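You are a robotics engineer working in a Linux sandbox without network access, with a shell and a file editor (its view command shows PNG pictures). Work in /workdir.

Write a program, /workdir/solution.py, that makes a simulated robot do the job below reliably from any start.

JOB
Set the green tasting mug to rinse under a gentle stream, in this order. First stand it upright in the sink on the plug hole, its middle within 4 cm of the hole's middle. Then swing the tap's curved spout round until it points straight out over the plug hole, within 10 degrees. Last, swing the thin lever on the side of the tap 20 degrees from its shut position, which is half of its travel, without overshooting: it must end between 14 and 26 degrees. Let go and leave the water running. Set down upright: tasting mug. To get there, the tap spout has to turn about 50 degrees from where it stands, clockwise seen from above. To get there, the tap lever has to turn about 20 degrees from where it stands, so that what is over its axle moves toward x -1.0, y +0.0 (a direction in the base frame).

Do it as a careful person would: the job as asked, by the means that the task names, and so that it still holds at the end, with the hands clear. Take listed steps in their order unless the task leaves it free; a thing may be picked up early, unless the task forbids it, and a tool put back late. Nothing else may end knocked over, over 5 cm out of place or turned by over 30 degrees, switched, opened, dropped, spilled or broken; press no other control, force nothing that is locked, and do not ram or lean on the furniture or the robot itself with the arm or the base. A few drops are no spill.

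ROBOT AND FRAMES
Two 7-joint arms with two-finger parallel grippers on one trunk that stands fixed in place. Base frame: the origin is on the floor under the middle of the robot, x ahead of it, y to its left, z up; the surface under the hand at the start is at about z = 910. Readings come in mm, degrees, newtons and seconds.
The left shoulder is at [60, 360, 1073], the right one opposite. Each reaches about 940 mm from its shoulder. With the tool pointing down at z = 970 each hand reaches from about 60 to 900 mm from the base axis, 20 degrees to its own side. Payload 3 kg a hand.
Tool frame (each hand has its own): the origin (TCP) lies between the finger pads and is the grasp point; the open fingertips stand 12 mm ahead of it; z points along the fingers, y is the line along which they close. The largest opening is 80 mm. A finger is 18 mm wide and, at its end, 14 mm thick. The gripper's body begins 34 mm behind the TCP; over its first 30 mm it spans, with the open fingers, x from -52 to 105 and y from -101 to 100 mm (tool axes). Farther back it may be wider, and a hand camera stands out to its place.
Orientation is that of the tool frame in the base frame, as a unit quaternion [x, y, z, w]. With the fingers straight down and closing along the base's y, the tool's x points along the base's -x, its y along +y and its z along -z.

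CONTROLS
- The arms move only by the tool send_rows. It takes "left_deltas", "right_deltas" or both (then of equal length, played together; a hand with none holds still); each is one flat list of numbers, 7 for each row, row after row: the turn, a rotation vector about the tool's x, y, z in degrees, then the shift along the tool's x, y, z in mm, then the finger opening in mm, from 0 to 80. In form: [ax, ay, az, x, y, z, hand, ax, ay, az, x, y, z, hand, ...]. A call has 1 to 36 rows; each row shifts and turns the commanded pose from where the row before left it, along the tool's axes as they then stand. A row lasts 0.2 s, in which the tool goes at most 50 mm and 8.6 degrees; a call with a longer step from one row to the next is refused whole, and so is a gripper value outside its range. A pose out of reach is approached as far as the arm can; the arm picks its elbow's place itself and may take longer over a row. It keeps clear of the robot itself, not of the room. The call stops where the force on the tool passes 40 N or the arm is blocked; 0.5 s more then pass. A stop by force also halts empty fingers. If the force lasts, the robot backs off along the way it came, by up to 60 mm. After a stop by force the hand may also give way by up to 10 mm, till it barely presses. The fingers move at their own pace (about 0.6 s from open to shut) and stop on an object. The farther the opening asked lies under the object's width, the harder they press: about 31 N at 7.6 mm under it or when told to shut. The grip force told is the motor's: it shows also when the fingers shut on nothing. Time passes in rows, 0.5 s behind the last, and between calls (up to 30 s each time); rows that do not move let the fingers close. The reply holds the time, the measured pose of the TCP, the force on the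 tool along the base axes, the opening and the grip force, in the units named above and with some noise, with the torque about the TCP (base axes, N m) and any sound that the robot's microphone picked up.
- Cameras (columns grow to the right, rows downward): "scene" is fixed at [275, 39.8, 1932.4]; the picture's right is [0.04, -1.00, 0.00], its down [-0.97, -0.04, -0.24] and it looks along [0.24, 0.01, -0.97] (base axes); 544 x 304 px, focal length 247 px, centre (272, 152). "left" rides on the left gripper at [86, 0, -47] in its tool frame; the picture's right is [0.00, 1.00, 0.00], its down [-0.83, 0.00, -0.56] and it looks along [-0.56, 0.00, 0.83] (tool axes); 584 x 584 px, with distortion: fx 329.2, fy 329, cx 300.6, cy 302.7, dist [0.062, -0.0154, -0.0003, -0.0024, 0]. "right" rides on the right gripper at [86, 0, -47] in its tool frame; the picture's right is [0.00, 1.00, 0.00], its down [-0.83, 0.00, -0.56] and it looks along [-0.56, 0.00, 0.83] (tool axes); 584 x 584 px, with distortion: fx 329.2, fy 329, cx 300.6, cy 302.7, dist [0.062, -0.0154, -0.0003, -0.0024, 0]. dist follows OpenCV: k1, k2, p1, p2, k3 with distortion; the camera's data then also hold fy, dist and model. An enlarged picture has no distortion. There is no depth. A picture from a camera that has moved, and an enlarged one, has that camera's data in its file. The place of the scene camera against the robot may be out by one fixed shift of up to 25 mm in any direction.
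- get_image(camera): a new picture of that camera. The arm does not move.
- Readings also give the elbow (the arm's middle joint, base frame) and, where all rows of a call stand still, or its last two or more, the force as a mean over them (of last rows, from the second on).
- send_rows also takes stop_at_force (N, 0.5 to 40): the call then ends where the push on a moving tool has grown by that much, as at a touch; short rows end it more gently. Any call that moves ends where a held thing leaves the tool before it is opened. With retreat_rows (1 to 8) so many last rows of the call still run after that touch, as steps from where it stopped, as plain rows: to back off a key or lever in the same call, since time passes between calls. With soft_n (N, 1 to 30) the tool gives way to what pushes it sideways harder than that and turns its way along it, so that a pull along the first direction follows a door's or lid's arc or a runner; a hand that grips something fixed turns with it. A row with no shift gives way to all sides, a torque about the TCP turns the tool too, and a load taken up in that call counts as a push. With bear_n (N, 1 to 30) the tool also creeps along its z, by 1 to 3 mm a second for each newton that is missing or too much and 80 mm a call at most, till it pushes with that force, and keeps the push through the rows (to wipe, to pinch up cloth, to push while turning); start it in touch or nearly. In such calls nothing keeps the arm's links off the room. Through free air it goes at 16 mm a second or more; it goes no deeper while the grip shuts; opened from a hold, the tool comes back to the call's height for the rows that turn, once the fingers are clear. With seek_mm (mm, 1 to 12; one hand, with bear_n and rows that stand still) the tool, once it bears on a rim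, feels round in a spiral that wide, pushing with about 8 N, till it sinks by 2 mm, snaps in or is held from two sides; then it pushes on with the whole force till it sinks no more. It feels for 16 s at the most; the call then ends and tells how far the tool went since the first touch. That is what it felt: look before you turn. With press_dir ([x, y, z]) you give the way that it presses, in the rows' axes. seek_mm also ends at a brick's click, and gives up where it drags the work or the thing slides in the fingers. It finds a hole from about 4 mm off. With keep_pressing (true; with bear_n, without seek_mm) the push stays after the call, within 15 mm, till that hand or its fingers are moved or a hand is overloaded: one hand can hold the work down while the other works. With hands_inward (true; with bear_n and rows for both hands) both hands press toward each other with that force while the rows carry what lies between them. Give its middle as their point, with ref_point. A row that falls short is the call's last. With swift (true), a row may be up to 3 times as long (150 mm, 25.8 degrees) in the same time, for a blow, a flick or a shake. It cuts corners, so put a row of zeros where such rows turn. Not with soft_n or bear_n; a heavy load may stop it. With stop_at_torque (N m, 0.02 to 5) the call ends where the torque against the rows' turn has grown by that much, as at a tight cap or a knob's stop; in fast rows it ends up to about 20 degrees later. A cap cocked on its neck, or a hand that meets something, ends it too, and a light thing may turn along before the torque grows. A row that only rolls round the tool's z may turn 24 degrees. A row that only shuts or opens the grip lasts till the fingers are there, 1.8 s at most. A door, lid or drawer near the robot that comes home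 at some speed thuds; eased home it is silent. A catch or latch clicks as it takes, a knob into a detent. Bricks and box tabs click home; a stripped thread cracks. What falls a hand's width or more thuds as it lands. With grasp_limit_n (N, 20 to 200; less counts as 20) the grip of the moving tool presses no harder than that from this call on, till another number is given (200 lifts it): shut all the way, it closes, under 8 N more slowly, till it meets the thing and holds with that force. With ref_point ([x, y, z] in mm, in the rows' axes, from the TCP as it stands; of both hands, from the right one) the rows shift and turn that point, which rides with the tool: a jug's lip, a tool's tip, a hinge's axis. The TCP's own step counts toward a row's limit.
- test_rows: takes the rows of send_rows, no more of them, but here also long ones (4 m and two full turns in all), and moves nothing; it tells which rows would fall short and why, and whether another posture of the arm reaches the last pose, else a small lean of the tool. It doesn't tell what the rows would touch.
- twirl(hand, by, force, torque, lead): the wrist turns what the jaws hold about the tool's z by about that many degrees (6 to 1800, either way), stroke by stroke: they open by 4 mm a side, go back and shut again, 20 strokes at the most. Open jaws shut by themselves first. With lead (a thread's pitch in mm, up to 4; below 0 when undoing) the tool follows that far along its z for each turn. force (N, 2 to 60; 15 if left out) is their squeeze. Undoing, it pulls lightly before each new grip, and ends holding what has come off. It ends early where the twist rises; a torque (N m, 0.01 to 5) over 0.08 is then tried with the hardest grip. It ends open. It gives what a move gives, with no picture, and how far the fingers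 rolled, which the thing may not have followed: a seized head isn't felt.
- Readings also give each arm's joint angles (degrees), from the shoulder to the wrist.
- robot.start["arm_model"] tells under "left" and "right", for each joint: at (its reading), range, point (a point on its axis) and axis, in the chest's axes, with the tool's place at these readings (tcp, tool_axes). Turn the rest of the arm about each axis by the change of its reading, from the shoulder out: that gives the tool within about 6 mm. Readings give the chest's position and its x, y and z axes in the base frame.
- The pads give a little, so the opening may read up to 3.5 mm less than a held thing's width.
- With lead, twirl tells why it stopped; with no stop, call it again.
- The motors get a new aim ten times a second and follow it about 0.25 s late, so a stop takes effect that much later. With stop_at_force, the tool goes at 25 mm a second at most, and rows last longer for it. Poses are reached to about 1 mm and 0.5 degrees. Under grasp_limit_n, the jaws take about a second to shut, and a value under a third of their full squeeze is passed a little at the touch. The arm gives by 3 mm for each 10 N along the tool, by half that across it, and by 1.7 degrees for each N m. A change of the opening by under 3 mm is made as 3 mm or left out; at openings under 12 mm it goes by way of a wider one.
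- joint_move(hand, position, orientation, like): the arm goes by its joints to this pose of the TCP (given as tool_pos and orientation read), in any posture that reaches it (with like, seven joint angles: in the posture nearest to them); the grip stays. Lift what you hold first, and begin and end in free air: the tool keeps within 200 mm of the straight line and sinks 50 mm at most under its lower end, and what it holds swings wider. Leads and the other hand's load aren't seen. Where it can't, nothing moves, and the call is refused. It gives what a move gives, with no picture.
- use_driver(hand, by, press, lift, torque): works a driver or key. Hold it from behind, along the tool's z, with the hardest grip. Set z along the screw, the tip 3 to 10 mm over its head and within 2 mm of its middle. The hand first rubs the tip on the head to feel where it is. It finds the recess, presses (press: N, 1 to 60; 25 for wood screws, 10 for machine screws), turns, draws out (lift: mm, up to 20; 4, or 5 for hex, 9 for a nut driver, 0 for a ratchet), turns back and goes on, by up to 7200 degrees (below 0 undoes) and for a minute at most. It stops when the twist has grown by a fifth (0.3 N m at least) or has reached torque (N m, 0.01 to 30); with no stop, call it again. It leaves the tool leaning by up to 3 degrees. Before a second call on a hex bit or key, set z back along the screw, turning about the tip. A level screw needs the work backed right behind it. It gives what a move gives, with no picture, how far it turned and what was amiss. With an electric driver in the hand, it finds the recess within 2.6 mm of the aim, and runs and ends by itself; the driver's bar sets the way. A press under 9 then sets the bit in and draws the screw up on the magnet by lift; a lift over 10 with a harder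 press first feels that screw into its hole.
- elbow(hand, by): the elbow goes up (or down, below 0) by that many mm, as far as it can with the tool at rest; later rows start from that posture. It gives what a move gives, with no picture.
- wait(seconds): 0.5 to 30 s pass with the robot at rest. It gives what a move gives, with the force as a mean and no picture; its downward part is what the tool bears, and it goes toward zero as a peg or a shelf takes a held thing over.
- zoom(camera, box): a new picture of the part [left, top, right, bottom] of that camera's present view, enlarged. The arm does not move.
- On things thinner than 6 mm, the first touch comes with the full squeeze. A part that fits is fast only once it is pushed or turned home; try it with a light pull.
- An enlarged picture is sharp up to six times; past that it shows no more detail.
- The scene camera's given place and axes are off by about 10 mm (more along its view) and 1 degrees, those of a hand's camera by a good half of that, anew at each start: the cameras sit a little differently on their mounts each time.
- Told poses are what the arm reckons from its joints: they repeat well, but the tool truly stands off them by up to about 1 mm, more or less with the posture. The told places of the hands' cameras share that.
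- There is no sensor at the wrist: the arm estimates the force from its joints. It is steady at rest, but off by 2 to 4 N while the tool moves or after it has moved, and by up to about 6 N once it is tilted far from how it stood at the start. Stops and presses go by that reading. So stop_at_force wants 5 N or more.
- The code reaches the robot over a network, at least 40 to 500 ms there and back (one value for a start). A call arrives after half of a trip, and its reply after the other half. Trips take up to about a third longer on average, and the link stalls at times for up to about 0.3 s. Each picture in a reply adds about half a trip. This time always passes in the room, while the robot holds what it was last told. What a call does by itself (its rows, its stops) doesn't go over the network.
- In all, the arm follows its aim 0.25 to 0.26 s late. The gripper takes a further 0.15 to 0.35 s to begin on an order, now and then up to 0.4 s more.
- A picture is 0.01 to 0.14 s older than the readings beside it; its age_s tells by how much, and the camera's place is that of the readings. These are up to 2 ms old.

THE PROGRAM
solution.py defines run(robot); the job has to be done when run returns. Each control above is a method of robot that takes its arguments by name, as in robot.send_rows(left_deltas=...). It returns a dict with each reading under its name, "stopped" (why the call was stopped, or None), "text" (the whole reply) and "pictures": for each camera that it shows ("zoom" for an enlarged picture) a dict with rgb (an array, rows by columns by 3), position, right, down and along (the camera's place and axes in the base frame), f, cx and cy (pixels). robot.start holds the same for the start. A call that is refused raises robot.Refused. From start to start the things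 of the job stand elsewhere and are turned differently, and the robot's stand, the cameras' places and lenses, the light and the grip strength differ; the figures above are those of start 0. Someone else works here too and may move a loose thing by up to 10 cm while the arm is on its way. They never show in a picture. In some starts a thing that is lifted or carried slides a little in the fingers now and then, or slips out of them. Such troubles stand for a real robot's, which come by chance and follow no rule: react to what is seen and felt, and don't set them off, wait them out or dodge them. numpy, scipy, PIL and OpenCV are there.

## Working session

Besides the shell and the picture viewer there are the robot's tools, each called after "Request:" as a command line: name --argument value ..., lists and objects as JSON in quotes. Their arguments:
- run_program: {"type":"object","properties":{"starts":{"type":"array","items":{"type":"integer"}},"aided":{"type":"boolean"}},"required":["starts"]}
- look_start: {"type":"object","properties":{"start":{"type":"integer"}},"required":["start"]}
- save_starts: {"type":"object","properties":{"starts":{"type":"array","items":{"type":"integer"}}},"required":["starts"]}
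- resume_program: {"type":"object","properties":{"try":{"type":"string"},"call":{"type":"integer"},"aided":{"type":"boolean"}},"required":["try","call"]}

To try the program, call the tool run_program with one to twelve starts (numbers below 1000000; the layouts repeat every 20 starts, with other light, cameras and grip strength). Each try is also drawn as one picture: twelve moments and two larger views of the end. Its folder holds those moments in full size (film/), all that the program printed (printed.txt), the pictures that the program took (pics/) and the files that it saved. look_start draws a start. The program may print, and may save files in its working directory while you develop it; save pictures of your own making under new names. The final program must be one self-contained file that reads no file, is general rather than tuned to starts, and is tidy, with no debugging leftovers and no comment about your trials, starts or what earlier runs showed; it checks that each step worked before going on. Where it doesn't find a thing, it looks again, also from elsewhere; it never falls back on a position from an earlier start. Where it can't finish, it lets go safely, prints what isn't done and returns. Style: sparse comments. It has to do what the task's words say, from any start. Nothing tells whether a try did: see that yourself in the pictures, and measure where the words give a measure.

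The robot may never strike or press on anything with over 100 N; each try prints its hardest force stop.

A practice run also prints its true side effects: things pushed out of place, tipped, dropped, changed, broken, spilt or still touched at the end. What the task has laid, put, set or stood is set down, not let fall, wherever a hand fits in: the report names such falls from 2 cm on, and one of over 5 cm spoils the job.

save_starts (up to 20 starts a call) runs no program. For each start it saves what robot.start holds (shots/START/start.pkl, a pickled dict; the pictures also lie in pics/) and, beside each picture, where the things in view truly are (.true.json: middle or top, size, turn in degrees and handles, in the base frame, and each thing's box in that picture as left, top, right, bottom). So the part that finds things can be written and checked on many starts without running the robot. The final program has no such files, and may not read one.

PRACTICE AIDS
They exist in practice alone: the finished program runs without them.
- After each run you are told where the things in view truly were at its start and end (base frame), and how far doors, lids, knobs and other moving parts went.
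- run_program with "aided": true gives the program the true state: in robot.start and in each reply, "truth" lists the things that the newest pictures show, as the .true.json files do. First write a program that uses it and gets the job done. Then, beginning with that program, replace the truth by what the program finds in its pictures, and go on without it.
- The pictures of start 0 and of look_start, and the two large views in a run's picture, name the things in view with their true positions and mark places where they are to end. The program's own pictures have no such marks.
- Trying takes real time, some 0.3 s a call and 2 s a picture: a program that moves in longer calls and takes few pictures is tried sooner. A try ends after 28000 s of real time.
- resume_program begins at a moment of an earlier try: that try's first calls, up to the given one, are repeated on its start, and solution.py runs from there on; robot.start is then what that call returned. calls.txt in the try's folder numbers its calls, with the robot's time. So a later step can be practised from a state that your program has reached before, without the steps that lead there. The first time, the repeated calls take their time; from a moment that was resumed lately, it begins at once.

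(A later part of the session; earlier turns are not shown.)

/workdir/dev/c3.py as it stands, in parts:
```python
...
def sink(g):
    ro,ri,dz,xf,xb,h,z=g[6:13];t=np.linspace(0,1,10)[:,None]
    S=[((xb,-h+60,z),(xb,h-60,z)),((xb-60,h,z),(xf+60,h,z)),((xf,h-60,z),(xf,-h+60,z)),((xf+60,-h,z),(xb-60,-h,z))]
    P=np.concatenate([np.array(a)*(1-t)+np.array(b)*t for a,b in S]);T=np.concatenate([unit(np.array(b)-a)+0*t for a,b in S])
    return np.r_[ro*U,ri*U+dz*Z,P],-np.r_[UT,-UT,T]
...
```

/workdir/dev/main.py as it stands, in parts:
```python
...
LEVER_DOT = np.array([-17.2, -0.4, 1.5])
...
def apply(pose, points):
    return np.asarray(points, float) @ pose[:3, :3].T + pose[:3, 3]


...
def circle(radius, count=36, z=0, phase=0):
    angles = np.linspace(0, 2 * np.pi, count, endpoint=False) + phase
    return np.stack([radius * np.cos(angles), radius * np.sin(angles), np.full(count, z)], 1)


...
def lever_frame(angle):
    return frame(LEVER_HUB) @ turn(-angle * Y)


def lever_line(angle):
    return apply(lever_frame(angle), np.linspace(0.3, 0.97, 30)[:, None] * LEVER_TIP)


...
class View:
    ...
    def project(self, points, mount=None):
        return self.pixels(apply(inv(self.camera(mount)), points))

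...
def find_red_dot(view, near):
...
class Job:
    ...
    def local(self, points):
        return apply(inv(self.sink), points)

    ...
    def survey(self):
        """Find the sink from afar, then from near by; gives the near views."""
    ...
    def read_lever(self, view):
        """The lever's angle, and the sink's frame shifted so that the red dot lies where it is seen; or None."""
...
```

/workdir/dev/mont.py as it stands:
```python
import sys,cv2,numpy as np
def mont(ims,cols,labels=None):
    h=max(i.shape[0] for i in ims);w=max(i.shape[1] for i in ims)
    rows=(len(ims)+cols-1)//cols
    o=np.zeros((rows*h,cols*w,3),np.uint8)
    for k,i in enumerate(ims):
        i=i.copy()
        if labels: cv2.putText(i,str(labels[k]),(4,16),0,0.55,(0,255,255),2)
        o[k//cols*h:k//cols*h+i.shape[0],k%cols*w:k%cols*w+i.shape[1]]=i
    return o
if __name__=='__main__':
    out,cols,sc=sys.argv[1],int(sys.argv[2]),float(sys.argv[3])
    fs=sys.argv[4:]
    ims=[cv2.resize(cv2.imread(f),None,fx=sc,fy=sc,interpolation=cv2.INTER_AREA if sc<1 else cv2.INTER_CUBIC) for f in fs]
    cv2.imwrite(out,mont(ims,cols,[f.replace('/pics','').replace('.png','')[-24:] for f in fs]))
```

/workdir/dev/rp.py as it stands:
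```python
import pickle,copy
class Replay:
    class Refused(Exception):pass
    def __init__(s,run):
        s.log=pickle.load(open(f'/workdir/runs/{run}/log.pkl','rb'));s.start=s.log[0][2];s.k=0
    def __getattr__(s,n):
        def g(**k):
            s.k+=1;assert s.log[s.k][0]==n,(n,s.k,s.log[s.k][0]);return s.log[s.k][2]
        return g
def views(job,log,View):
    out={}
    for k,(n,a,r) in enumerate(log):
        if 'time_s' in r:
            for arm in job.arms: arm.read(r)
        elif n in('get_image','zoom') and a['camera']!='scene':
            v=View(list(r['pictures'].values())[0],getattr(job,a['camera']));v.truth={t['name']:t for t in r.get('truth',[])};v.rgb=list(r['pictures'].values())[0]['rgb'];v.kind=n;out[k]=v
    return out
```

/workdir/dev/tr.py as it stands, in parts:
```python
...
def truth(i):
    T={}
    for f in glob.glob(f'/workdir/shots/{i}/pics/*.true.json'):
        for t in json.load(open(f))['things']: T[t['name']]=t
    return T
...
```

```bash
cd /workdir && cat dev/main.py dev/wrap.py > solution.py
```

```text
(no output)
```

Request:
run_program --starts '[1,2,17,19]' --aided true

```text
start 1: the program ran to its end; ended at 132 s after 61 calls; force stops 0; side effects: none; picture: runs/005_start1/film.png
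truly, at the start (base frame, mm): tasting mug middle [713.0, -157.0, 957.0], turned -4.0 degrees; sink bowl inside top [593.0, 250.0, 740.0], turned -90.0 degrees; tap spout middle [778.0, 190.0, 1182.0], turned to 50.0 degrees (shut 0.0, open 60.0); tap lever middle [828.0, 190.0, 982.0], turned to -0.0 degrees (shut 0.0, open 40.0); spray bottle trigger middle [843.0, -133.0, 1135.0], turned to -0.0 degrees (shut 0.0, open 20.0)
truly, at the end (base frame, mm): tasting mug middle [632.0, 253.0, 787.0], turned 26.0 degrees; sink bowl inside top [593.0, 250.0, 740.0], turned -90.0 degrees; tap spout middle [750.0, 250.0, 1182.0], turned to -0.3 degrees (shut 0.0, open 60.0); tap lever middle [822.0, 190.0, 981.0], turned to 19.0 degrees (shut 0.0, open 40.0); steel tea infuser middle [568.0, 650.0, 928.0], turned 90.0 degrees; dish cloth middle [420.0, -412.0, 911.0], its own corners [[300.0, -297.0, 911.0], [303.0, -524.0, 912.0], [532.0, -522.0, 911.0], [530.0, -295.0, 911.0]], 100% lying open; plug middle [822.0, 440.0, 926.0], turned -90.0 degrees
truly, parts that move: tap spout turns from 0 (shut) to 60 (open) degrees: 50 at the start, -0.3 to 50 on the way, -0.3 at the end; tap lever turns from 0 (shut) to 40 (open) degrees: -0 at the start, -0 to 19 on the way, 19 at the end; spray bottle trigger turns from 0 (shut) to 20 (open) degrees: -0 at the start, -0 to -0 on the way, -0 at the end
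 op 52.9 0.1 [-14, -13, 23, 129, -13, 14, 22]  
   #41 l 9 87.9 [625.3, 250.8, 1256.3] F [0.5, -1.0, -0.2] op 52.9 0.1 [-10, -20, 19, 132, -7, 18, 17]  
   #42 l 8 90.2 [590.2, 250.9, 1285.8] F [0.5, -1.1, 0.7] op 79.9 0.0 [-6, -27, 17, 134, -4, 23, 15]  
   #43 l 11 93.2 [493.9, 319.6, 1244.9] F [-0.1, -2.3, 0.8] op 79.9 0.0 [11, -37, -6, 136, 3, 57, -16]  
   #44 pic left [('g mug', ([632.0, 253.0, 787.0], 26.0, 0)), ('spout', -0.3), ('lever', -0.0)]
   #45 l 10 96.2 [523.3, 480.5, 1244.1] F [-0.7, -2.5, -0.3] op 79.9 0.1 [20, -27, -35, 121, 10, 68, -64]  
   #46 pic left [('g mug', ([632.0, 253.0, 787.0], 26.0, 0)), ('spout', -0.3), ('lever', -0.0)]
> inspect (np.float64(0.0), array([614.4, 244.7, 834.8]))
   #47 l 24 102.3 [755.9, 134.2, 1086.7] F [-0.5, -0.3, 0.3] op 79.9 0.0 [-94, -63, 99, 102, 1, 28, 73]  
   #48 pic left [('g mug', ([632.0, 253.0, 787.0], 26.0, 0)), ('spout', -0.3), ('lever', -0.0)]
> read_lever (np.float64(0.75), array([-0.1,  0.1, -0.1]))
   #49 l 7 104.8 [802.8, 165.0, 1067.2] F [-0.4, -1.5, 1.1] op 35.6 0.0 [-105, -62, 105, 94, 2, 29, 68]  
   #50 l 14 108.4 [826.3, 185.0, 1050.4] F [-0.2, -1.1, 0.8] op 35.6 0.1 [-110, -64, 107, 90, 2, 28, 67]  
   #51 l 3 110.1 [826.4, 184.2, 1050.5] F [0.2, -2.9, 0.7] op 11.5 23.8 [-110, -64, 108, 90, 3, 28, 68]  
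   #52 l 17 114.2 [798.3, 184.1, 1045.3] F [7.5, -2.5, 3.5] op 11.5 24.3 [-100, -80, 97, 103, 7, 14, 86]  
   #53 l 3 116.5 [798.3, 184.1, 1045.2] F [1.5, 0.1, 1.4] op 41.4 0.0 [-100, -80, 97, 103, 7, 14, 86]  
   #54 l 9 119.0 [762.0, 159.5, 1053.5] F [1.4, 0.0, 0.8] op 41.4 0.1 [-93, -80, 95, 109, 7, 15, 86]  
   #55 l 8 121.3 [725.9, 133.9, 1062.6] F [0.9, 0.5, 1.2] op 79.9 0.1 [-86, -79, 94, 113, 7, 18, 86]  
   #56 l 7 123.5 [755.7, 134.4, 1087.3] F [-0.7, -0.1, 0.5] op 79.9 0.1 [-93, -64, 98, 102, 4, 28, 71]  
   #57 pic left [('g mug', ([632.0, 253.0, 787.0], 26.0, 0)), ('spout', -0.3), ('lever', 19.0)]
> read_lever (np.float64(18.75), array([ 0.2, -0.1,  0.2]))
   #58 l 21 128.8 [495.0, 319.8, 1245.2] F [-0.5, -1.0, 0.0] op 79.9 0.0 [0, -36, 2, 135, 11, 58, -22]  
   #59 pic left [('g mug', ([632.0, 253.0, 787.0], 26.0, 0)), ('spout', -0.3), ('lever', 19.0)]
   #60 l 10 131.8 [524.7, 479.8, 1245.2] F [-0.6, -2.1, 0.4] op 79.9 0.1 [7, -24, -25, 121, 16, 70, -70]  
   #61 pic left [('g mug', ([632.0, 253.0, 787.0], 26.0, 0)), ('spout', -0.3), ('lever', 19.0)]
> inspect (np.float64(0.0), array([614.4, 244.7, 834.8]))
Done: the mug stands on the plug hole under the running tap.

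start 2: the program ran to its end; ended at 164 s after 73 calls; force stops 0; side effects: none; picture: runs/005_start2/film.png
truly, at the start (base frame, mm): tasting mug middle [647.0, -318.0, 957.0], turned 69.0 degrees; sink bowl inside top [593.0, 200.0, 740.0], turned -90.0 degrees; tap spout middle [778.0, 140.0, 1182.0], turned to 50.0 degrees (shut 0.0, open 60.0); tap lever middle [828.0, 140.0, 982.0], turned to -0.0 degrees (shut 0.0, open 40.0); spray bottle trigger middle [828.0, -183.0, 1135.0], turned to -0.0 degrees (shut 0.0, open 20.0)
truly, at the end (base frame, mm): tasting mug middle [619.0, 208.0, 787.0], turned 114.0 degrees; sink bowl inside top [593.0, 200.0, 740.0], turned -90.0 degrees; tap spout middle [750.0, 200.0, 1182.0], turned to -0.1 degrees (shut 0.0, open 60.0); tap lever middle [821.0, 140.0, 981.0], turned to 19.8 degrees (shut 0.0, open 40.0); steel tea infuser middle [568.0, 600.0, 928.0], turned 90.0 degrees; dish cloth middle [420.0, -462.0, 911.0], its own corners [[300.0, -347.0, 911.0], [303.0, -574.0, 912.0], [532.0, -572.0, 911.0], [530.0, -345.0, 911.0]], 100% lying open; plug middle [822.0, 390.0, 926.0], turned -90.0 degrees
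truly, parts that move: tap spout turns from 0 (shut) to 60 (open) degrees: 50 at the start, -0.1 to 50 on the way, -0.1 at the end; tap lever turns from 0 (shut) to 40 (open) degrees: -0 at the start, -0 to 19.8 on the way, 19.8 at the end; spray bottle trigger turns from 0 (shut) to 20 (open) degrees: -0 at the start, -0 to -0 on the way, -0 at the end
  #53 l 7 121.4 [754.0, 85.4, 1086.7] F [-2.0, 0.4, 1.0] op 80.0 0.0 [-93, -66, 100, 96, 3, 35, 74]  
   #54 pic left [('g mug', ([619.0, 208.0, 787.0], 114.0, 0)), ('spout', -0.1), ('lever', 16.7)]
> read_lever (np.float64(15.25), array([ 0.9, -0.8,  0.3]))
   #55 l 21 126.7 [493.3, 271.6, 1243.6] F [-0.4, 1.2, 0.6] op 80.0 0.0 [1, -36, 7, 135, 11, 56, -17]  
   #56 pic left [('g mug', ([619.0, 208.0, 787.0], 114.0, 0)), ('spout', -0.1), ('lever', 16.7)]
   #57 l 10 129.8 [521.5, 432.0, 1243.8] F [0.5, 1.0, 1.3] op 80.0 0.0 [8, -27, -21, 125, 16, 67, -64]  
   #58 pic left [('g mug', ([619.0, 208.0, 787.0], 114.0, 0)), ('spout', -0.1), ('lever', 16.7)]
> inspect (np.float64(0.0), array([624.8, 192.9, 834.2]))
   #59 l 24 136.0 [754.3, 84.9, 1086.5] F [-0.9, -0.6, -0.1] op 80.0 0.1 [-93, -70, 97, 96, 11, 35, 69]  
   #60 pic left [('g mug', ([619.0, 208.0, 787.0], 114.0, 0)), ('spout', -0.1), ('lever', 16.7)]
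> read_lever (np.float64(15.0), array([ 0.8, -0.7,  0.4]))
   #61 l 7 138.6 [777.3, 115.4, 1057.5] F [-0.2, -0.9, 0.3] op 36.1 0.1 [-95, -79, 96, 99, 13, 25, 78]  
   #62 l 14 142.1 [803.7, 136.2, 1046.6] F [0.6, -1.1, 1.6] op 36.1 0.1 [-100, -80, 97, 95, 13, 23, 78]  
   #63 l 3 143.8 [803.7, 136.4, 1046.7] F [0.1, 0.5, 2.1] op 11.5 25.3 [-100, -80, 97, 95, 13, 23, 78]  
   #64 l 9 146.4 [799.0, 136.5, 1045.3] F [6.9, -0.4, 2.7] op 11.4 25.2 [-99, -84, 95, 97, 14, 21, 83]  
   #65 l 3 148.5 [799.0, 136.5, 1045.2] F [0.2, -0.5, 0.5] op 41.4 0.1 [-99, -84, 95, 97, 14, 21, 83]  
   #66 l 9 151.1 [761.3, 110.3, 1053.9] F [0.2, 0.9, -0.2] op 41.4 0.1 [-92, -84, 94, 102, 14, 23, 83]  
   #67 l 8 153.4 [725.7, 84.6, 1063.3] F [1.1, -0.8, 0.7] op 80.0 0.1 [-85, -84, 92, 106, 14, 26, 83]  
   #68 l 7 155.5 [754.5, 85.1, 1086.9] F [0.2, -0.3, -0.9] op 80.0 0.0 [-93, -70, 97, 96, 12, 35, 68]  
   #69 pic left [('g mug', ([619.0, 208.0, 787.0], 114.0, 0)), ('spout', -0.1), ('lever', 19.8)]
> read_lever (np.float64(18.5), array([ 1.2, -0.7,  1. ]))
   #70 l 21 160.9 [493.0, 270.9, 1244.6] F [0.1, -0.9, 0.9] op 80.0 0.0 [-5, -36, 12, 135, 15, 58, -19]  
   #71 pic left [('g mug', ([619.0, 208.0, 787.0], 114.0, 0)), ('spout', -0.1), ('lever', 19.8)]
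   #72 l 10 164.0 [522.7, 431.0, 1244.5] F [0.0, 1.4, 0.7] op 80.0 0.1 [1, -26, -15, 124, 19, 68, -67]  
   #73 pic left [('g mug', ([619.0, 208.0, 787.0], 114.0, 0)), ('spout', -0.1), ('lever', 19.8)]
> inspect (np.float64(0.5), array([624.8, 192.9, 834.2]))
Done: the mug stands on the plug hole under the running tap.

start 17: the program ran to its end; ended at 124 s after 56 calls; force stops 0; side effects: none; picture: runs/005_start17/film.png
truly, at the start (base frame, mm): tasting mug middle [380.0, -264.0, 957.0], turned 69.0 degrees; sink bowl inside top [643.0, 200.0, 740.0], turned -90.0 degrees; tap spout middle [828.0, 140.0, 1182.0], turned to 50.0 degrees (shut 0.0, open 60.0); tap lever middle [878.0, 140.0, 982.0], turned to -0.0 degrees (shut 0.0, open 40.0); spray bottle trigger middle [769.0, -183.0, 1135.0], turned to -0.0 degrees (shut 0.0, open 20.0)
truly, at the end (base frame, mm): tasting mug middle [671.0, 208.0, 787.0], turned 98.0 degrees; sink bowl inside top [643.0, 200.0, 740.0], turned -90.0 degrees; tap spout middle [800.0, 200.0, 1182.0], turned to -0.0 degrees (shut 0.0, open 60.0); tap lever middle [872.0, 140.0, 981.0], turned to 18.1 degrees (shut 0.0, open 40.0); spray bottle trigger middle [769.0, -183.0, 1135.0], turned to -0.0 degrees (shut 0.0, open 20.0); dish cloth middle [470.0, -462.0, 911.0], its own corners [[350.0, -347.0, 911.0], [353.0, -574.0, 912.0], [582.0, -572.0, 911.0], [580.0, -345.0, 911.0]], 100% lying open; spray bottle middle [769.0, -219.0, 1045.0], turned -90.0 degrees; plug middle [872.0, 390.0, 926.0], turned -90.0 degrees
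truly, parts that move: tap spout turns from 0 (shut) to 60 (open) degrees: 50 at the start, 0 to 50 on the way, -0 at the end; tap lever turns from 0 (shut) to 40 (open) degrees: -0 at the start, -0 to 18.1 on the way, 18.1 at the end; spray bottle trigger turns from 0 (shut) to 20 (open) degrees: -0 at the start, -0 to -0 on the way, -0 at the end
op 53.0 0.1 [-20, -2, 32, 116, -29, 18, 38]  
   #36 l 9 80.1 [673.1, 201.2, 1256.5] F [1.8, -0.8, -4.1] op 53.0 0.0 [-17, -10, 30, 121, -19, 20, 30]  
   #37 l 8 82.4 [639.1, 201.1, 1285.6] F [2.8, -0.9, -4.3] op 79.8 0.0 [-16, -18, 29, 123, -10, 24, 24]  
   #38 l 11 85.3 [541.8, 271.1, 1245.2] F [0.8, 0.2, -3.8] op 79.8 0.0 [6, -27, 3, 128, 7, 54, -14]  
   #39 pic left [('g mug', ([671.0, 208.0, 787.0], 98.0, 0)), ('spout', -0.0), ('lever', -0.0)]
   #40 l 10 88.3 [572.3, 431.2, 1244.0] F [0.6, 1.3, -3.1] op 79.8 0.1 [11, -18, -23, 117, 19, 66, -65]  
   #41 pic left [('g mug', ([671.0, 208.0, 787.0], 98.0, 0)), ('spout', -0.0), ('lever', -0.0)]
> inspect (np.float64(0.0), array([672.2, 190.9, 834.5]))
   #42 l 24 94.3 [803.4, 83.2, 1087.7] F [1.3, -0.4, -3.8] op 79.8 0.0 [-104, -65, 105, 83, -1, 38, 75]  
   #43 pic left [('g mug', ([671.0, 208.0, 787.0], 98.0, 0)), ('spout', -0.0), ('lever', -0.0)]
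> read_lever (np.float64(2.25), array([ 1.1, -0.8,  0.6]))
   #44 l 7 96.8 [848.6, 115.7, 1066.6] F [1.2, -0.5, -3.4] op 36.5 0.0 [-115, -67, 110, 74, 1, 39, 71]  
   #45 l 14 100.2 [873.6, 134.6, 1051.7] F [2.1, -0.1, -3.4] op 36.5 0.1 [-120, -70, 111, 68, 2, 38, 71]  
   #46 l 3 102.1 [873.6, 132.7, 1051.8] F [2.8, -3.1, -3.5] op 11.4 24.6 [-120, -70, 111, 68, 2, 39, 71]  
   #47 l 17 106.2 [847.8, 132.6, 1046.5] F [6.9, -1.3, -2.2] op 11.5 25.2 [-109, -80, 99, 84, 0, 24, 92]  
   #48 l 3 108.4 [847.8, 132.6, 1046.5] F [3.7, 1.6, -3.7] op 41.4 0.0 [-109, -80, 100, 84, 0, 25, 92]  
   #49 l 9 110.9 [811.5, 109.5, 1054.8] F [3.6, 1.2, -3.6] op 41.4 0.1 [-102, -79, 98, 90, 0, 25, 92]  
   #50 l 8 113.3 [776.0, 83.8, 1064.5] F [2.7, 0.1, -3.1] op 80.0 0.0 [-95, -78, 97, 95, 0, 27, 92]  
   #51 l 7 115.5 [802.7, 84.4, 1086.9] F [1.3, -0.2, -2.8] op 80.0 0.0 [-104, -66, 104, 84, 0, 37, 75]  
   #52 pic left [('g mug', ([671.0, 208.0, 787.0], 98.0, 0)), ('spout', -0.0), ('lever', 18.1)]
> read_lever (np.float64(17.25), array([ 1.3, -1.3,  0.1]))
   #53 l 21 120.8 [542.0, 270.1, 1245.1] F [-1.0, 0.4, -3.3] op 80.0 0.1 [-4, -27, 11, 128, 13, 55, -18]  
   #54 pic left [('g mug', ([671.0, 208.0, 787.0], 98.0, 0)), ('spout', -0.0), ('lever', 18.1)]
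   #55 l 10 123.9 [572.0, 431.5, 1244.4] F [0.7, 0.9, -1.0] op 80.0 0.0 [-1, -17, -13, 116, 22, 68, -68]  
   #56 pic left [('g mug', ([671.0, 208.0, 787.0], 98.0, 0)), ('spout', -0.0), ('lever', 18.1)]
> inspect (np.float64(0.0), array([672.2, 190.9, 834.5]))
Done: the mug stands on the plug hole under the running tap.

start 19: the program ran to its end; ended at 152 s after 71 calls; force stops 0; side effects: none; picture: runs/005_start19/film.png
truly, at the start (base frame, mm): tasting mug middle [442.0, -154.0, 957.0], turned -138.0 degrees; sink bowl inside top [593.0, 200.0, 740.0], turned -90.0 degrees; tap spout middle [778.0, 140.0, 1182.0], turned to 50.0 degrees (shut 0.0, open 60.0); tap lever middle [828.0, 140.0, 982.0], turned to -0.0 degrees (shut 0.0, open 40.0); spray bottle trigger middle [788.0, -118.0, 1135.0], turned to -0.0 degrees (shut 0.0, open 20.0); spray bottle middle [788.0, -155.0, 1045.0], turned -90.0 degrees
truly, at the end (base frame, mm): tasting mug middle [613.0, 203.0, 787.0], turned 170.0 degrees; sink bowl inside top [593.0, 200.0, 740.0], turned -90.0 degrees; tap spout middle [750.0, 201.0, 1182.0], turned to -0.4 degrees (shut 0.0, open 60.0); tap lever middle [822.0, 140.0, 981.0], turned to 19.5 degrees (shut 0.0, open 40.0); dish cloth middle [420.0, -462.0, 911.0], its own corners [[300.0, -347.0, 911.0], [303.0, -574.0, 912.0], [532.0, -572.0, 911.0], [530.0, -345.0, 911.0]], 100% lying open; plug middle [822.0, 390.0, 926.0], turned -90.0 degrees; spray bottle trigger middle [788.0, -118.0, 1135.0], turned to -0.0 degrees (shut 0.0, open 20.0)
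truly, parts that move: tap spout turns from 0 (shut) to 60 (open) degrees: 50 at the start, -0.4 to 50 on the way, -0.4 at the end; tap lever turns from 0 (shut) to 40 (open) degrees: -0 at the start, -0 to 19.5 on the way, 19.5 at the end; spray bottle trigger turns from 0 (shut) to 20 (open) degrees: -0 at the start, -0 to -0 on the way, -0 at the end
#51 l 7 110.5 [753.7, 85.6, 1086.2] F [0.8, 2.1, -3.5] op 80.1 0.1 [-93, -65, 100, 96, 2, 35, 74]  
   #52 pic left [('g mug', ([613.0, 203.0, 787.0], 170.0, 0)), ('spout', -0.4), ('lever', 16.7)]
> read_lever (np.float64(15.0), array([ 1.4, -2. , -0.7]))
   #53 l 21 115.6 [492.9, 272.0, 1244.7] F [-0.5, -1.3, 0.1] op 80.1 0.1 [2, -36, 6, 135, 11, 57, -16]  
   #54 pic left [('g mug', ([613.0, 203.0, 787.0], 170.0, 0)), ('spout', -0.4), ('lever', 16.7)]
   #55 l 10 118.5 [521.7, 431.4, 1245.3] F [-1.3, 0.7, 0.6] op 80.1 0.1 [9, -27, -21, 125, 15, 67, -64]  
   #56 pic left [('g mug', ([613.0, 203.0, 787.0], 170.0, 0)), ('spout', -0.4), ('lever', 16.7)]
> inspect (np.float64(0.0), array([628.8, 200.6, 834.4]))
   #57 l 24 124.4 [754.9, 85.1, 1087.1] F [0.4, 2.5, -2.3] op 80.1 0.1 [-93, -70, 97, 96, 11, 35, 69]  
   #58 pic left [('g mug', ([613.0, 203.0, 787.0], 170.0, 0)), ('spout', -0.4), ('lever', 16.7)]
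> read_lever (np.float64(15.0), array([ 1.6, -2.1, -0.5]))
   #59 l 7 126.8 [776.9, 114.6, 1056.4] F [0.9, 2.3, -1.2] op 36.3 0.1 [-95, -79, 96, 98, 13, 25, 78]  
   #60 l 14 130.2 [804.1, 134.4, 1046.3] F [-1.3, 3.4, -1.2] op 36.3 0.1 [-101, -80, 97, 94, 14, 24, 78]  
   #61 l 3 132.4 [804.0, 135.5, 1046.9] F [-1.3, 5.3, -0.9] op 11.4 25.4 [-100, -81, 97, 95, 14, 23, 79]  
   #62 l 9 134.9 [799.2, 135.3, 1045.3] F [6.3, 3.6, 0.7] op 11.4 25.0 [-99, -84, 95, 97, 15, 21, 82]  
   #63 l 3 137.0 [799.2, 135.3, 1045.3] F [0.2, 2.5, -1.8] op 41.4 0.0 [-99, -84, 95, 97, 15, 21, 83]  
   #64 l 9 139.4 [761.4, 109.1, 1054.0] F [0.7, 2.8, -2.4] op 41.4 0.0 [-92, -84, 94, 102, 14, 23, 82]  
   #65 l 8 141.7 [725.6, 84.0, 1063.4] F [0.4, 2.4, -3.5] op 80.1 0.0 [-85, -84, 92, 106, 14, 26, 82]  
   #66 l 7 143.7 [754.0, 85.0, 1086.8] F [0.0, 1.9, -3.7] op 80.1 0.0 [-92, -70, 97, 96, 12, 35, 68]  
   #67 pic left [('g mug', ([613.0, 203.0, 787.0], 170.0, 0)), ('spout', -0.4), ('lever', 19.5)]
> read_lever (np.float64(19.0), array([ 1.6, -2. , -0.3]))
   #68 l 21 148.8 [493.1, 270.7, 1245.5] F [-0.1, 1.3, 0.1] op 80.1 0.0 [-5, -36, 12, 134, 15, 58, -20]  
   #69 pic left [('g mug', ([613.0, 203.0, 787.0], 170.0, 0)), ('spout', -0.4), ('lever', 19.5)]
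   #70 l 10 151.7 [521.4, 431.9, 1244.2] F [-1.0, -0.4, 0.6] op 80.1 0.2 [-1, -26, -14, 124, 20, 68, -67]  
   #71 pic left [('g mug', ([613.0, 203.0, 787.0], 170.0, 0)), ('spout', -0.4), ('lever', 19.5)]
> inspect (np.float64(0.0), array([628.8, 200.6, 834.4]))
Done: the mug stands on the plug hole under the running tap.
```

```bash
cd /workdir && ls runs && cut -c1-200 runs/005_start2/printed.txt | head -68; echo; grep -v '^   #' runs/005_start1/printed.txt; grep -n 'pic right' runs/005_start1/printed.txt; echo; grep -A12 -m1 read_lever runs/005_start19/printed.txt | cut -c1-170
```

```text
002_start21
003_start0
004_start0
005_start1
005_start17
005_start19
005_start2
   #1 pic left [('g mug', ([647.0, -318.0, 957.0], 69.0, 0)), ('spout', 50.0), ('lever', -0.0)]
   #2 pic right [('g mug', ([647.0, -318.0, 957.0], 69.0, 0)), ('spout', 50.0), ('lever', -0.0)]
   #3 pic left [('g mug', ([647.0, -318.0, 957.0], 69.0, 0)), ('spout', 50.0), ('lever', -0.0)]
> fit_sink (array([622.9, 200.5, 740.3]), np.float64(0.3))
   #4 l 12 4.8 [492.1, 269.7, 1243.7] F [0.2, 0.7, 0.6] op 80.0 0.1 [10, -36, 0, 135, 5, 56, -11]  
   #5 pic left [('g mug', ([647.0, -318.0, 957.0], 69.0, 0)), ('spout', 50.0), ('lever', -0.0)]
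   #6 l 10 7.9 [521.5, 429.9, 1242.8] F [-0.4, 0.9, 0.2] op 80.0 0.0 [18, -30, -28, 126, 11, 65, -60]  
   #7 pic left [('g mug', ([647.0, -318.0, 957.0], 69.0, 0)), ('spout', 50.0), ('lever', -0.0)]
> fit_sink (array([622.6, 201.3, 741.2]), np.float64(0.11))
> inspect (np.float64(50.0), None)
   #8 r 10 11.7 [403.6, -219.4, 1244.6] F [-0.6, -2.0, -0.4] op 80.0 0.0 [20, -33, 2, 125, 1, 88, 21]  
   #9 pic right [('g mug', ([647.0, -318.0, 957.0], 69.0, 0)), ('spout', 50.0), ('lever', -0.0)]
   #10 r 11 15.0 [585.8, -305.5, 1243.6] F [0.6, -2.8, -1.1] op 80.0 0.1 [14, -6, -8, 100, -1, 86, 6]  
   #11 pic right [('g mug', ([647.0, -318.0, 957.0], 69.0, 0)), ('spout', 50.0), ('lever', -0.0)]
   #12 r 7 17.5 [640.1, -334.6, 1244.4] F [-1.9, -3.1, -0.1] op 80.0 0.2 [12, 4, -10, 88, 1, 88, 2]  
   #13 pic right [('g mug', ([647.0, -318.0, 957.0], 69.0, 0)), ('spout', 50.0), ('lever', -0.0)]
> find_mug ('right', (array([ 640.2, -334.5, 1004.2]), 68, 'bbox', array([ 647.3, -316.9])), 'bottle', array([ 835.3, -212.9,  959.2]))
> plan_carry (183, 85)
   #14 r 21 22.9 [604.4, -336.0, 1044.7] F [0.1, -2.8, -0.3] op 80.0 0.0 [11, 1, -9, 121, 0, 58, 90]  
   #15 pic right [('g mug', ([647.0, -318.0, 957.0], 69.0, 0)), ('spout', 50.0), ('lever', -0.0)]
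   #16 r 7 25.4 [604.2, -335.2, 1026.2] F [-0.9, -2.6, -0.1] op 35.9 0.0 [11, 2, -9, 123, 0, 55, 90]  
   #17 r 16 29.3 [604.2, -335.2, 983.8] F [-1.1, -2.6, -1.3] op 35.9 0.1 [11, 6, -8, 125, 2, 49, 89]  
   #18 r 3 31.1 [604.5, -335.7, 984.9] F [-1.1, -3.3, 0.8] op 5.2 25.0 [11, 5, -8, 126, 1, 49, 89]  
   #19 pic right [('g mug', ([647.0, -318.0, 958.0], 71.0, 1)), ('spout', 50.0), ('lever', -0.0)]
   #20 r 8 33.8 [603.9, -335.1, 1018.1] F [-2.2, -2.7, -3.5] op 5.2 24.9 [11, 3, -8, 123, 0, 55, 89]  
   #21 r 33 41.2 [602.1, 167.2, 850.8] F [-1.2, -3.1, -4.3] op 5.1 25.1 [38, 53, 9, 71, -9, 57, 93]  
   #22 r 18 44.5 [601.2, 167.5, 814.9] F [-2.3, -2.5, -2.7] op 5.1 25.0 [38, 56, 9, 71, -9, 53, 94] stopped in row 13 (right hand): the force on the tool changed by as much as was asked; the commanded
   #23 r 9 45.9 [601.3, 167.3, 815.1] F [-1.6, -1.5, -3.9] op 5.1 24.7 [38, 56, 8, 70, -9, 54, 94] stopped in row 3 (right hand): the force on the tool changed by as much as was asked; the commanded p
   #24 r 3 47.7 [601.4, 167.4, 815.2] F [-1.7, -2.2, -0.9] op 35.1 0.0 [38, 57, 8, 69, -9, 55, 93]  
   #25 r 9 50.2 [601.4, 167.6, 860.1] F [-2.1, -2.6, -2.1] op 35.1 0.1 [38, 52, 9, 70, -8, 58, 93]  
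   #26 r 8 52.5 [601.1, 167.6, 905.1] F [-2.0, -2.9, 0.7] op 80.0 0.1 [38, 49, 9, 70, -7, 62, 93]  
   #27 pic right [('g mug', ([619.0, 208.0, 787.0], 114.0, 0)), ('spout', 50.0), ('lever', -0.0)]
> carry_mug (array([624.8, 192.9, 834.2]), 110, 'bbox', array([618.2, 210.7]))
   #28 r 26 58.8 [404.1, -318.0, 1245.3] F [-0.9, -2.4, 1.0] op 80.0 0.1 [26, -39, -13, 128, -8, 90, 16]  
   #29 l 10 61.6 [492.2, 271.0, 1243.8] F [0.5, 0.7, 0.7] op 80.0 0.0 [10, -36, 0, 135, 5, 56, -12]  
   #30 pic left [('g mug', ([619.0, 208.0, 787.0], 114.0, 0)), ('spout', 50.0), ('lever', -0.0)]
   #31 l 10 64.7 [522.2, 431.1, 1244.2] F [-0.2, 0.9, 2.0] op 80.0 0.1 [18, -29, -28, 125, 11, 66, -60]  
   #32 pic left [('g mug', ([619.0, 208.0, 787.0], 114.0, 0)), ('spout', 50.0), ('lever', -0.0)]
> inspect (np.float64(48.0), array([624.8, 192.9, 834.2]))
   #33 l 18 69.7 [692.9, 50.9, 1256.9] F [-0.5, 0.5, 0.6] op 76.0 0.1 [6, 31, 50, 68, -73, 98, 96]  
   #34 l 17 73.8 [715.5, 75.4, 1227.4] F [0.6, -1.0, 0.1] op 76.0 0.0 [2, 31, 49, 72, -73, 93, 97]  
   #35 l 3 76.0 [715.2, 75.3, 1227.0] F [0.1, -0.6, -0.6] op 22.9 25.0 [3, 31, 49, 72, -73, 93, 97]  
   #36 l 23 81.3 [659.2, 200.8, 1226.8] F [0.3, 0.4, 0.5] op 22.9 24.8 [-20, -12, 33, 126, -18, 16, 31]  
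   #37 l 3 83.2 [658.7, 201.8, 1227.0] F [0.1, 1.0, 1.0] op 52.9 0.0 [-20, -12, 33, 126, -19, 16, 32]  
   #38 l 9 85.8 [624.5, 201.3, 1255.8] F [-0.3, 0.2, 0.5] op 52.9 0.1 [-14, -19, 28, 129, -11, 20, 26]  
   #39 l 8 88.1 [590.1, 200.8, 1284.7] F [-0.7, 1.5, -0.3] op 80.0 0.0 [-10, -26, 25, 131, -7, 25, 23]  
   #40 l 11 91.0 [492.5, 271.9, 1244.8] F [0.4, 1.4, 0.6] op 80.0 0.0 [10, -36, 0, 135, 5, 56, -12]  
   #41 pic left [('g mug', ([619.0, 208.0, 787.0], 114.0, 0)), ('spout', -0.1), ('lever', -0.0)]
   #42 l 10 94.1 [522.8, 431.3, 1243.4] F [0.0, 1.1, 1.8] op 80.0 0.0 [18, -29, -28, 125, 11, 66, -60]  
   #43 pic left [('g mug', ([619.0, 208.0, 787.0], 114.0, 0)), ('spout', -0.1), ('lever', -0.0)]
> inspect (np.float64(0.0), array([624.8, 192.9, 834.2]))
   #44 l 24 100.4 [753.3, 83.9, 1087.9] F [-0.3, 1.0, -0.3] op 80.0 0.0 [-93, -64, 100, 96, 0, 35, 75]  
   #45 pic left [('g mug', ([619.0, 208.0, 787.0], 114.0, 0)), ('spout', -0.1), ('lever', -0.0)]
> read_lever (np.float64(5.0), array([ 1.1, -0.1,  1.7]))
   #46 l 7 102.9 [794.9, 116.0, 1066.1] F [-0.5, -0.6, -0.2] op 35.7 0.0 [-102, -66, 104, 91, 2, 32, 74]  
   #47 l 14 106.5 [820.1, 136.0, 1052.0] F [-0.3, 0.0, -0.3] op 35.7 0.1 [-107, -68, 105, 88, 2, 30, 74]  
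   #48 l 3 108.2 [820.2, 132.1, 1052.0] F [2.2, -4.7, -1.0] op 11.5 25.0 [-107, -68, 105, 87, 2, 30, 74]  
   #49 l 15 112.2 [797.5, 131.9, 1047.2] F [2.2, -4.7, 3.5] op 11.7 25.0 [-99, -80, 97, 97, 4, 21, 90]  
   #50 l 3 114.3 [797.5, 131.9, 1047.2] F [0.6, -0.5, -0.1] op 41.5 0.1 [-99, -80, 97, 97, 4, 21, 90]  
   #51 l 9 116.9 [762.5, 110.3, 1055.2] F [-1.4, 0.0, -0.4] op 41.5 0.0 [-92, -80, 96, 102, 5, 22, 90]  
   #52 l 8 119.2 [726.7, 84.5, 1064.6] F [-0.2, 0.2, 0.3] op 80.0 0.1 [-86, -79, 94, 106, 5, 25, 90]  
   #53 l 7 121.4 [754.0, 85.4, 1086.7] F [-2.0, 0.4, 1.0] op 80.0 0.0 [-93, -66, 100, 96, 3, 35, 74]  
   #54 pic left [('g mug', ([619.0, 208.0, 787.0], 114.0, 0)), ('spout', -0.1), ('lever', 16.7)]
> read_lever (np.float64(15.25), array([ 0.9, -0.8,  0.3]))
   #55 l 21 126.7 [493.3, 271.6, 1243.6] F [-0.4, 1.2, 0.6] op 80.0 0.0 [1, -36, 7, 135, 11, 56, -17]  
   #56 pic left [('g mug', ([619.0, 208.0, 787.0], 114.0, 0)), ('spout', -0.1), ('lever', 16.7)]
   #57 l 10 129.8 [521.5, 432.0, 1243.8] F [0.5, 1.0, 1.3] op 80.0 0.0 [8, -27, -21, 125, 16, 67, -64]  
   #58 pic left [('g mug', ([619.0, 208.0, 787.0], 114.0, 0)), ('spout', -0.1), ('lever', 16.7)]

> fit_sink (array([618.1, 252.3, 738.9]), np.float64(0.64))
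> fit_sink (array([624. , 250.2, 741.8]), np.float64(0.06))
> inspect (np.float64(47.0), None)
> find_mug ('right', (array([ 694.4, -156.1, 1004.8]), -4, 'bbox', array([ 713.4, -157.5])), 'bottle', array([ 851.3, -172.1,  959.8]))
> plan_carry (198, 37)
> carry_mug (array([614.4, 244.7, 834.8]), 25, 'bbox', array([631.6, 252.9]))
> inspect (np.float64(48.0), array([614.4, 244.7, 834.8]))
> inspect (np.float64(0.0), array([614.4, 244.7, 834.8]))
> read_lever (np.float64(0.75), array([-0.1,  0.1, -0.1]))
> read_lever (np.float64(18.75), array([ 0.2, -0.1,  0.2]))
> inspect (np.float64(0.0), array([614.4, 244.7, 834.8]))
Done: the mug stands on the plug hole under the running tap.
2:   #2 pic right [('g mug', ([713.0, -157.0, 957.0], -4.0, 0)), ('spout', 50.0), ('lever', -0.0)]
13:   #10 pic right [('g mug', ([713.0, -157.0, 957.0], -4.0, 0)), ('spout', 50.0), ('lever', -0.0)]
15:   #12 pic right [('g mug', ([713.0, -157.0, 957.0], -4.0, 0)), ('spout', 50.0), ('lever', -0.0)]
17:   #14 pic right [('g mug', ([713.0, -157.0, 957.0], -4.0, 0)), ('spout', 50.0), ('lever', -0.0)]
19:   #16 pic right [('g mug', ([713.0, -157.0, 957.0], -4.0, 0)), ('spout', 50.0), ('lever', -0.0)]
23:   #18 pic right [('g mug', ([713.0, -157.0, 957.0], -4.0, 0)), ('spout', 50.0), ('lever', -0.0)]
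27:   #22 pic right [('g mug', ([713.0, -156.0, 958.0], -3.0, 1)), ('spout', 50.0), ('lever', -0.0)]
35:   #30 pic right [('g mug', ([632.0, 253.0, 787.0], 26.0, 0)), ('spout', 50.0), ('lever', -0.0)]

> read_lever (np.float64(5.5), array([ 1.8, -1.5,  0.9]))
   #44 l 7 92.5 [793.7, 115.2, 1064.8] F [-0.3, 2.6, -1.7] op 36.3 0.0 [-101, -66, 104, 92, 1, 31, 76]  
   #45 l 14 95.9 [819.5, 135.5, 1051.0] F [0.8, 1.1, -1.2] op 36.3 0.0 [-107, -68, 105, 88, 2, 30, 75]  
   #46 l 3 97.8 [819.6, 130.8, 1051.0] F [3.1, -3.0, -2.6] op 11.4 25.4 [-107, -68, 105, 87, 1, 31, 75]  
   #47 l 15 101.4 [797.8, 131.3, 1046.1] F [3.1, -3.7, 1.4] op 11.7 24.5 [-99, -80, 97, 97, 4, 21, 90]  
   #48 l 3 103.7 [797.8, 131.2, 1046.0] F [0.6, 2.4, -2.9] op 41.6 0.1 [-99, -80, 97, 97, 4, 21, 90]  
   #49 l 9 106.2 [762.1, 109.7, 1054.1] F [0.6, 3.0, -1.8] op 41.6 0.1 [-92, -80, 96, 102, 4, 22, 90]  
   #50 l 8 108.4 [726.9, 83.5, 1064.2] F [1.7, 3.3, -4.0] op 80.1 0.1 [-86, -79, 94, 106, 4, 25, 91]  
   #51 l 7 110.5 [753.7, 85.6, 1086.2] F [0.8, 2.1, -3.5] op 80.1 0.1 [-93, -65, 100, 96, 2, 35, 74]  
   #52 pic left [('g mug', ([613.0, 203.0, 787.0], 170.0, 0)), ('spout', -0.4), ('lever', 16.7)]
> read_lever (np.float64(15.0), array([ 1.4, -2. , -0.7]))
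   #53 l 21 115.6 [492.9, 272.0, 1244.7] F [-0.5, -1.3, 0.1] op 80.1 0.1 [2, -36, 6, 135, 11, 57, -16]  
   #54 pic left [('g mug', ([613.0, 203.0, 787.0], 170.0, 0)), ('spout', -0.4), ('lever', 16.7)]
```

View /workdir/runs/005_start1/film.png

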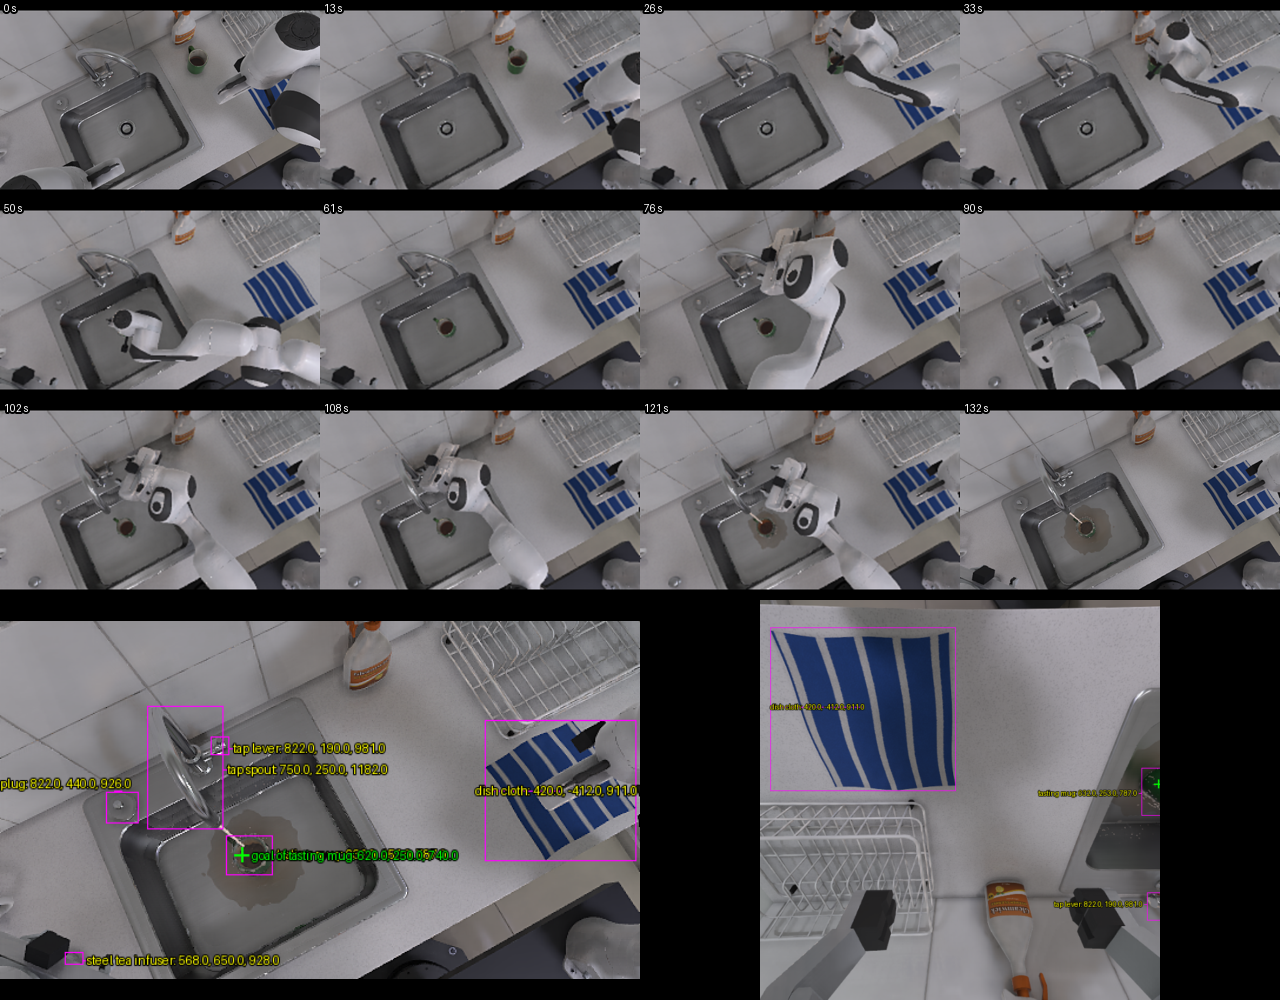

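```bash
cd /workdir/dev && cat >> rp.py <<'EOF'
def load(run,M):
    r=Replay(run);j=M.Job(r);j.survey();return j,r.log,views(j,r.log,M.View)
def kind(j,v):
    p=j.local(v.tool[:3,3])
    if v.arm is j.right: return 'R'
    if abs(p-[-130,70,503]).max()<15: return 'A'
    if abs(p-[-100,230,503]).max()<15: return 'B'
    if p[2]<420 and p[0]>50 and v.tool[2,2]>-.9: return 'L'
    return '?'
EOF
cat > t5.py <<'EOF'
from main import *
import main,sys
from rp import *
from mont import mont
np.set_printoptions(precision=1, suppress=True, linewidth=200)
ims=[];lab=[]
for run in sys.argv[1:]:
    j,log,V=load(run,main)
    for k,v in [(k,v) for k,v in V.items() if kind(j,v)=='L'][:2]:
        l=v.truth['tap lever']['now'];a,s=j.read_lever(v)
        pixel=find_red_dot(v,apply(j.sink@lever_frame(20),LEVER_DOT));A=np.arange(-8,48,.25)
        d=A[np.argmin([norm(v.project(apply(j.sink@lever_frame(x),LEVER_DOT))-pixel) for x in A])]
        print(run,k,l,'rod',a,'dot',d)
        im=cv2.resize(v.rgb[30:380,240:440,::-1].copy(),None,fx=2,fy=2,interpolation=cv2.INTER_CUBIC)
        for ss,aa,c in((j.sink,l,(0,255,255)),(s,a,(0,0,255))):
            for p in v.project(apply(ss,np.r_[lever_line(aa)[::3],[apply(lever_frame(aa),LEVER_DOT)]])): cv2.circle(im,tuple(np.round((p-[240,30]+.5)*2-.5).astype(int)),1,c,-1)
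        ims.append(im);lab.append(f'{run} {l} {a}')
cv2.imwrite('a.png',mont(ims,4,lab))
EOF
python3 t5.py 005_start1 005_start2 005_start17 005_start19
```

```text
005_start1 48 -0.0 rod 0.75 dot 1.25
005_start1 57 19.0 rod 18.75 dot 18.25
005_start2 45 -0.0 rod 5.0 dot -1.75
005_start2 54 16.7 rod 15.25 dot 14.25
005_start17 43 -0.0 rod 2.25 dot -0.5
005_start17 52 18.1 rod 17.25 dot 17.25
005_start19 43 -0.0 rod 5.5 dot 1.5
005_start19 52 16.7 rod 15.0 dot 18.75
```

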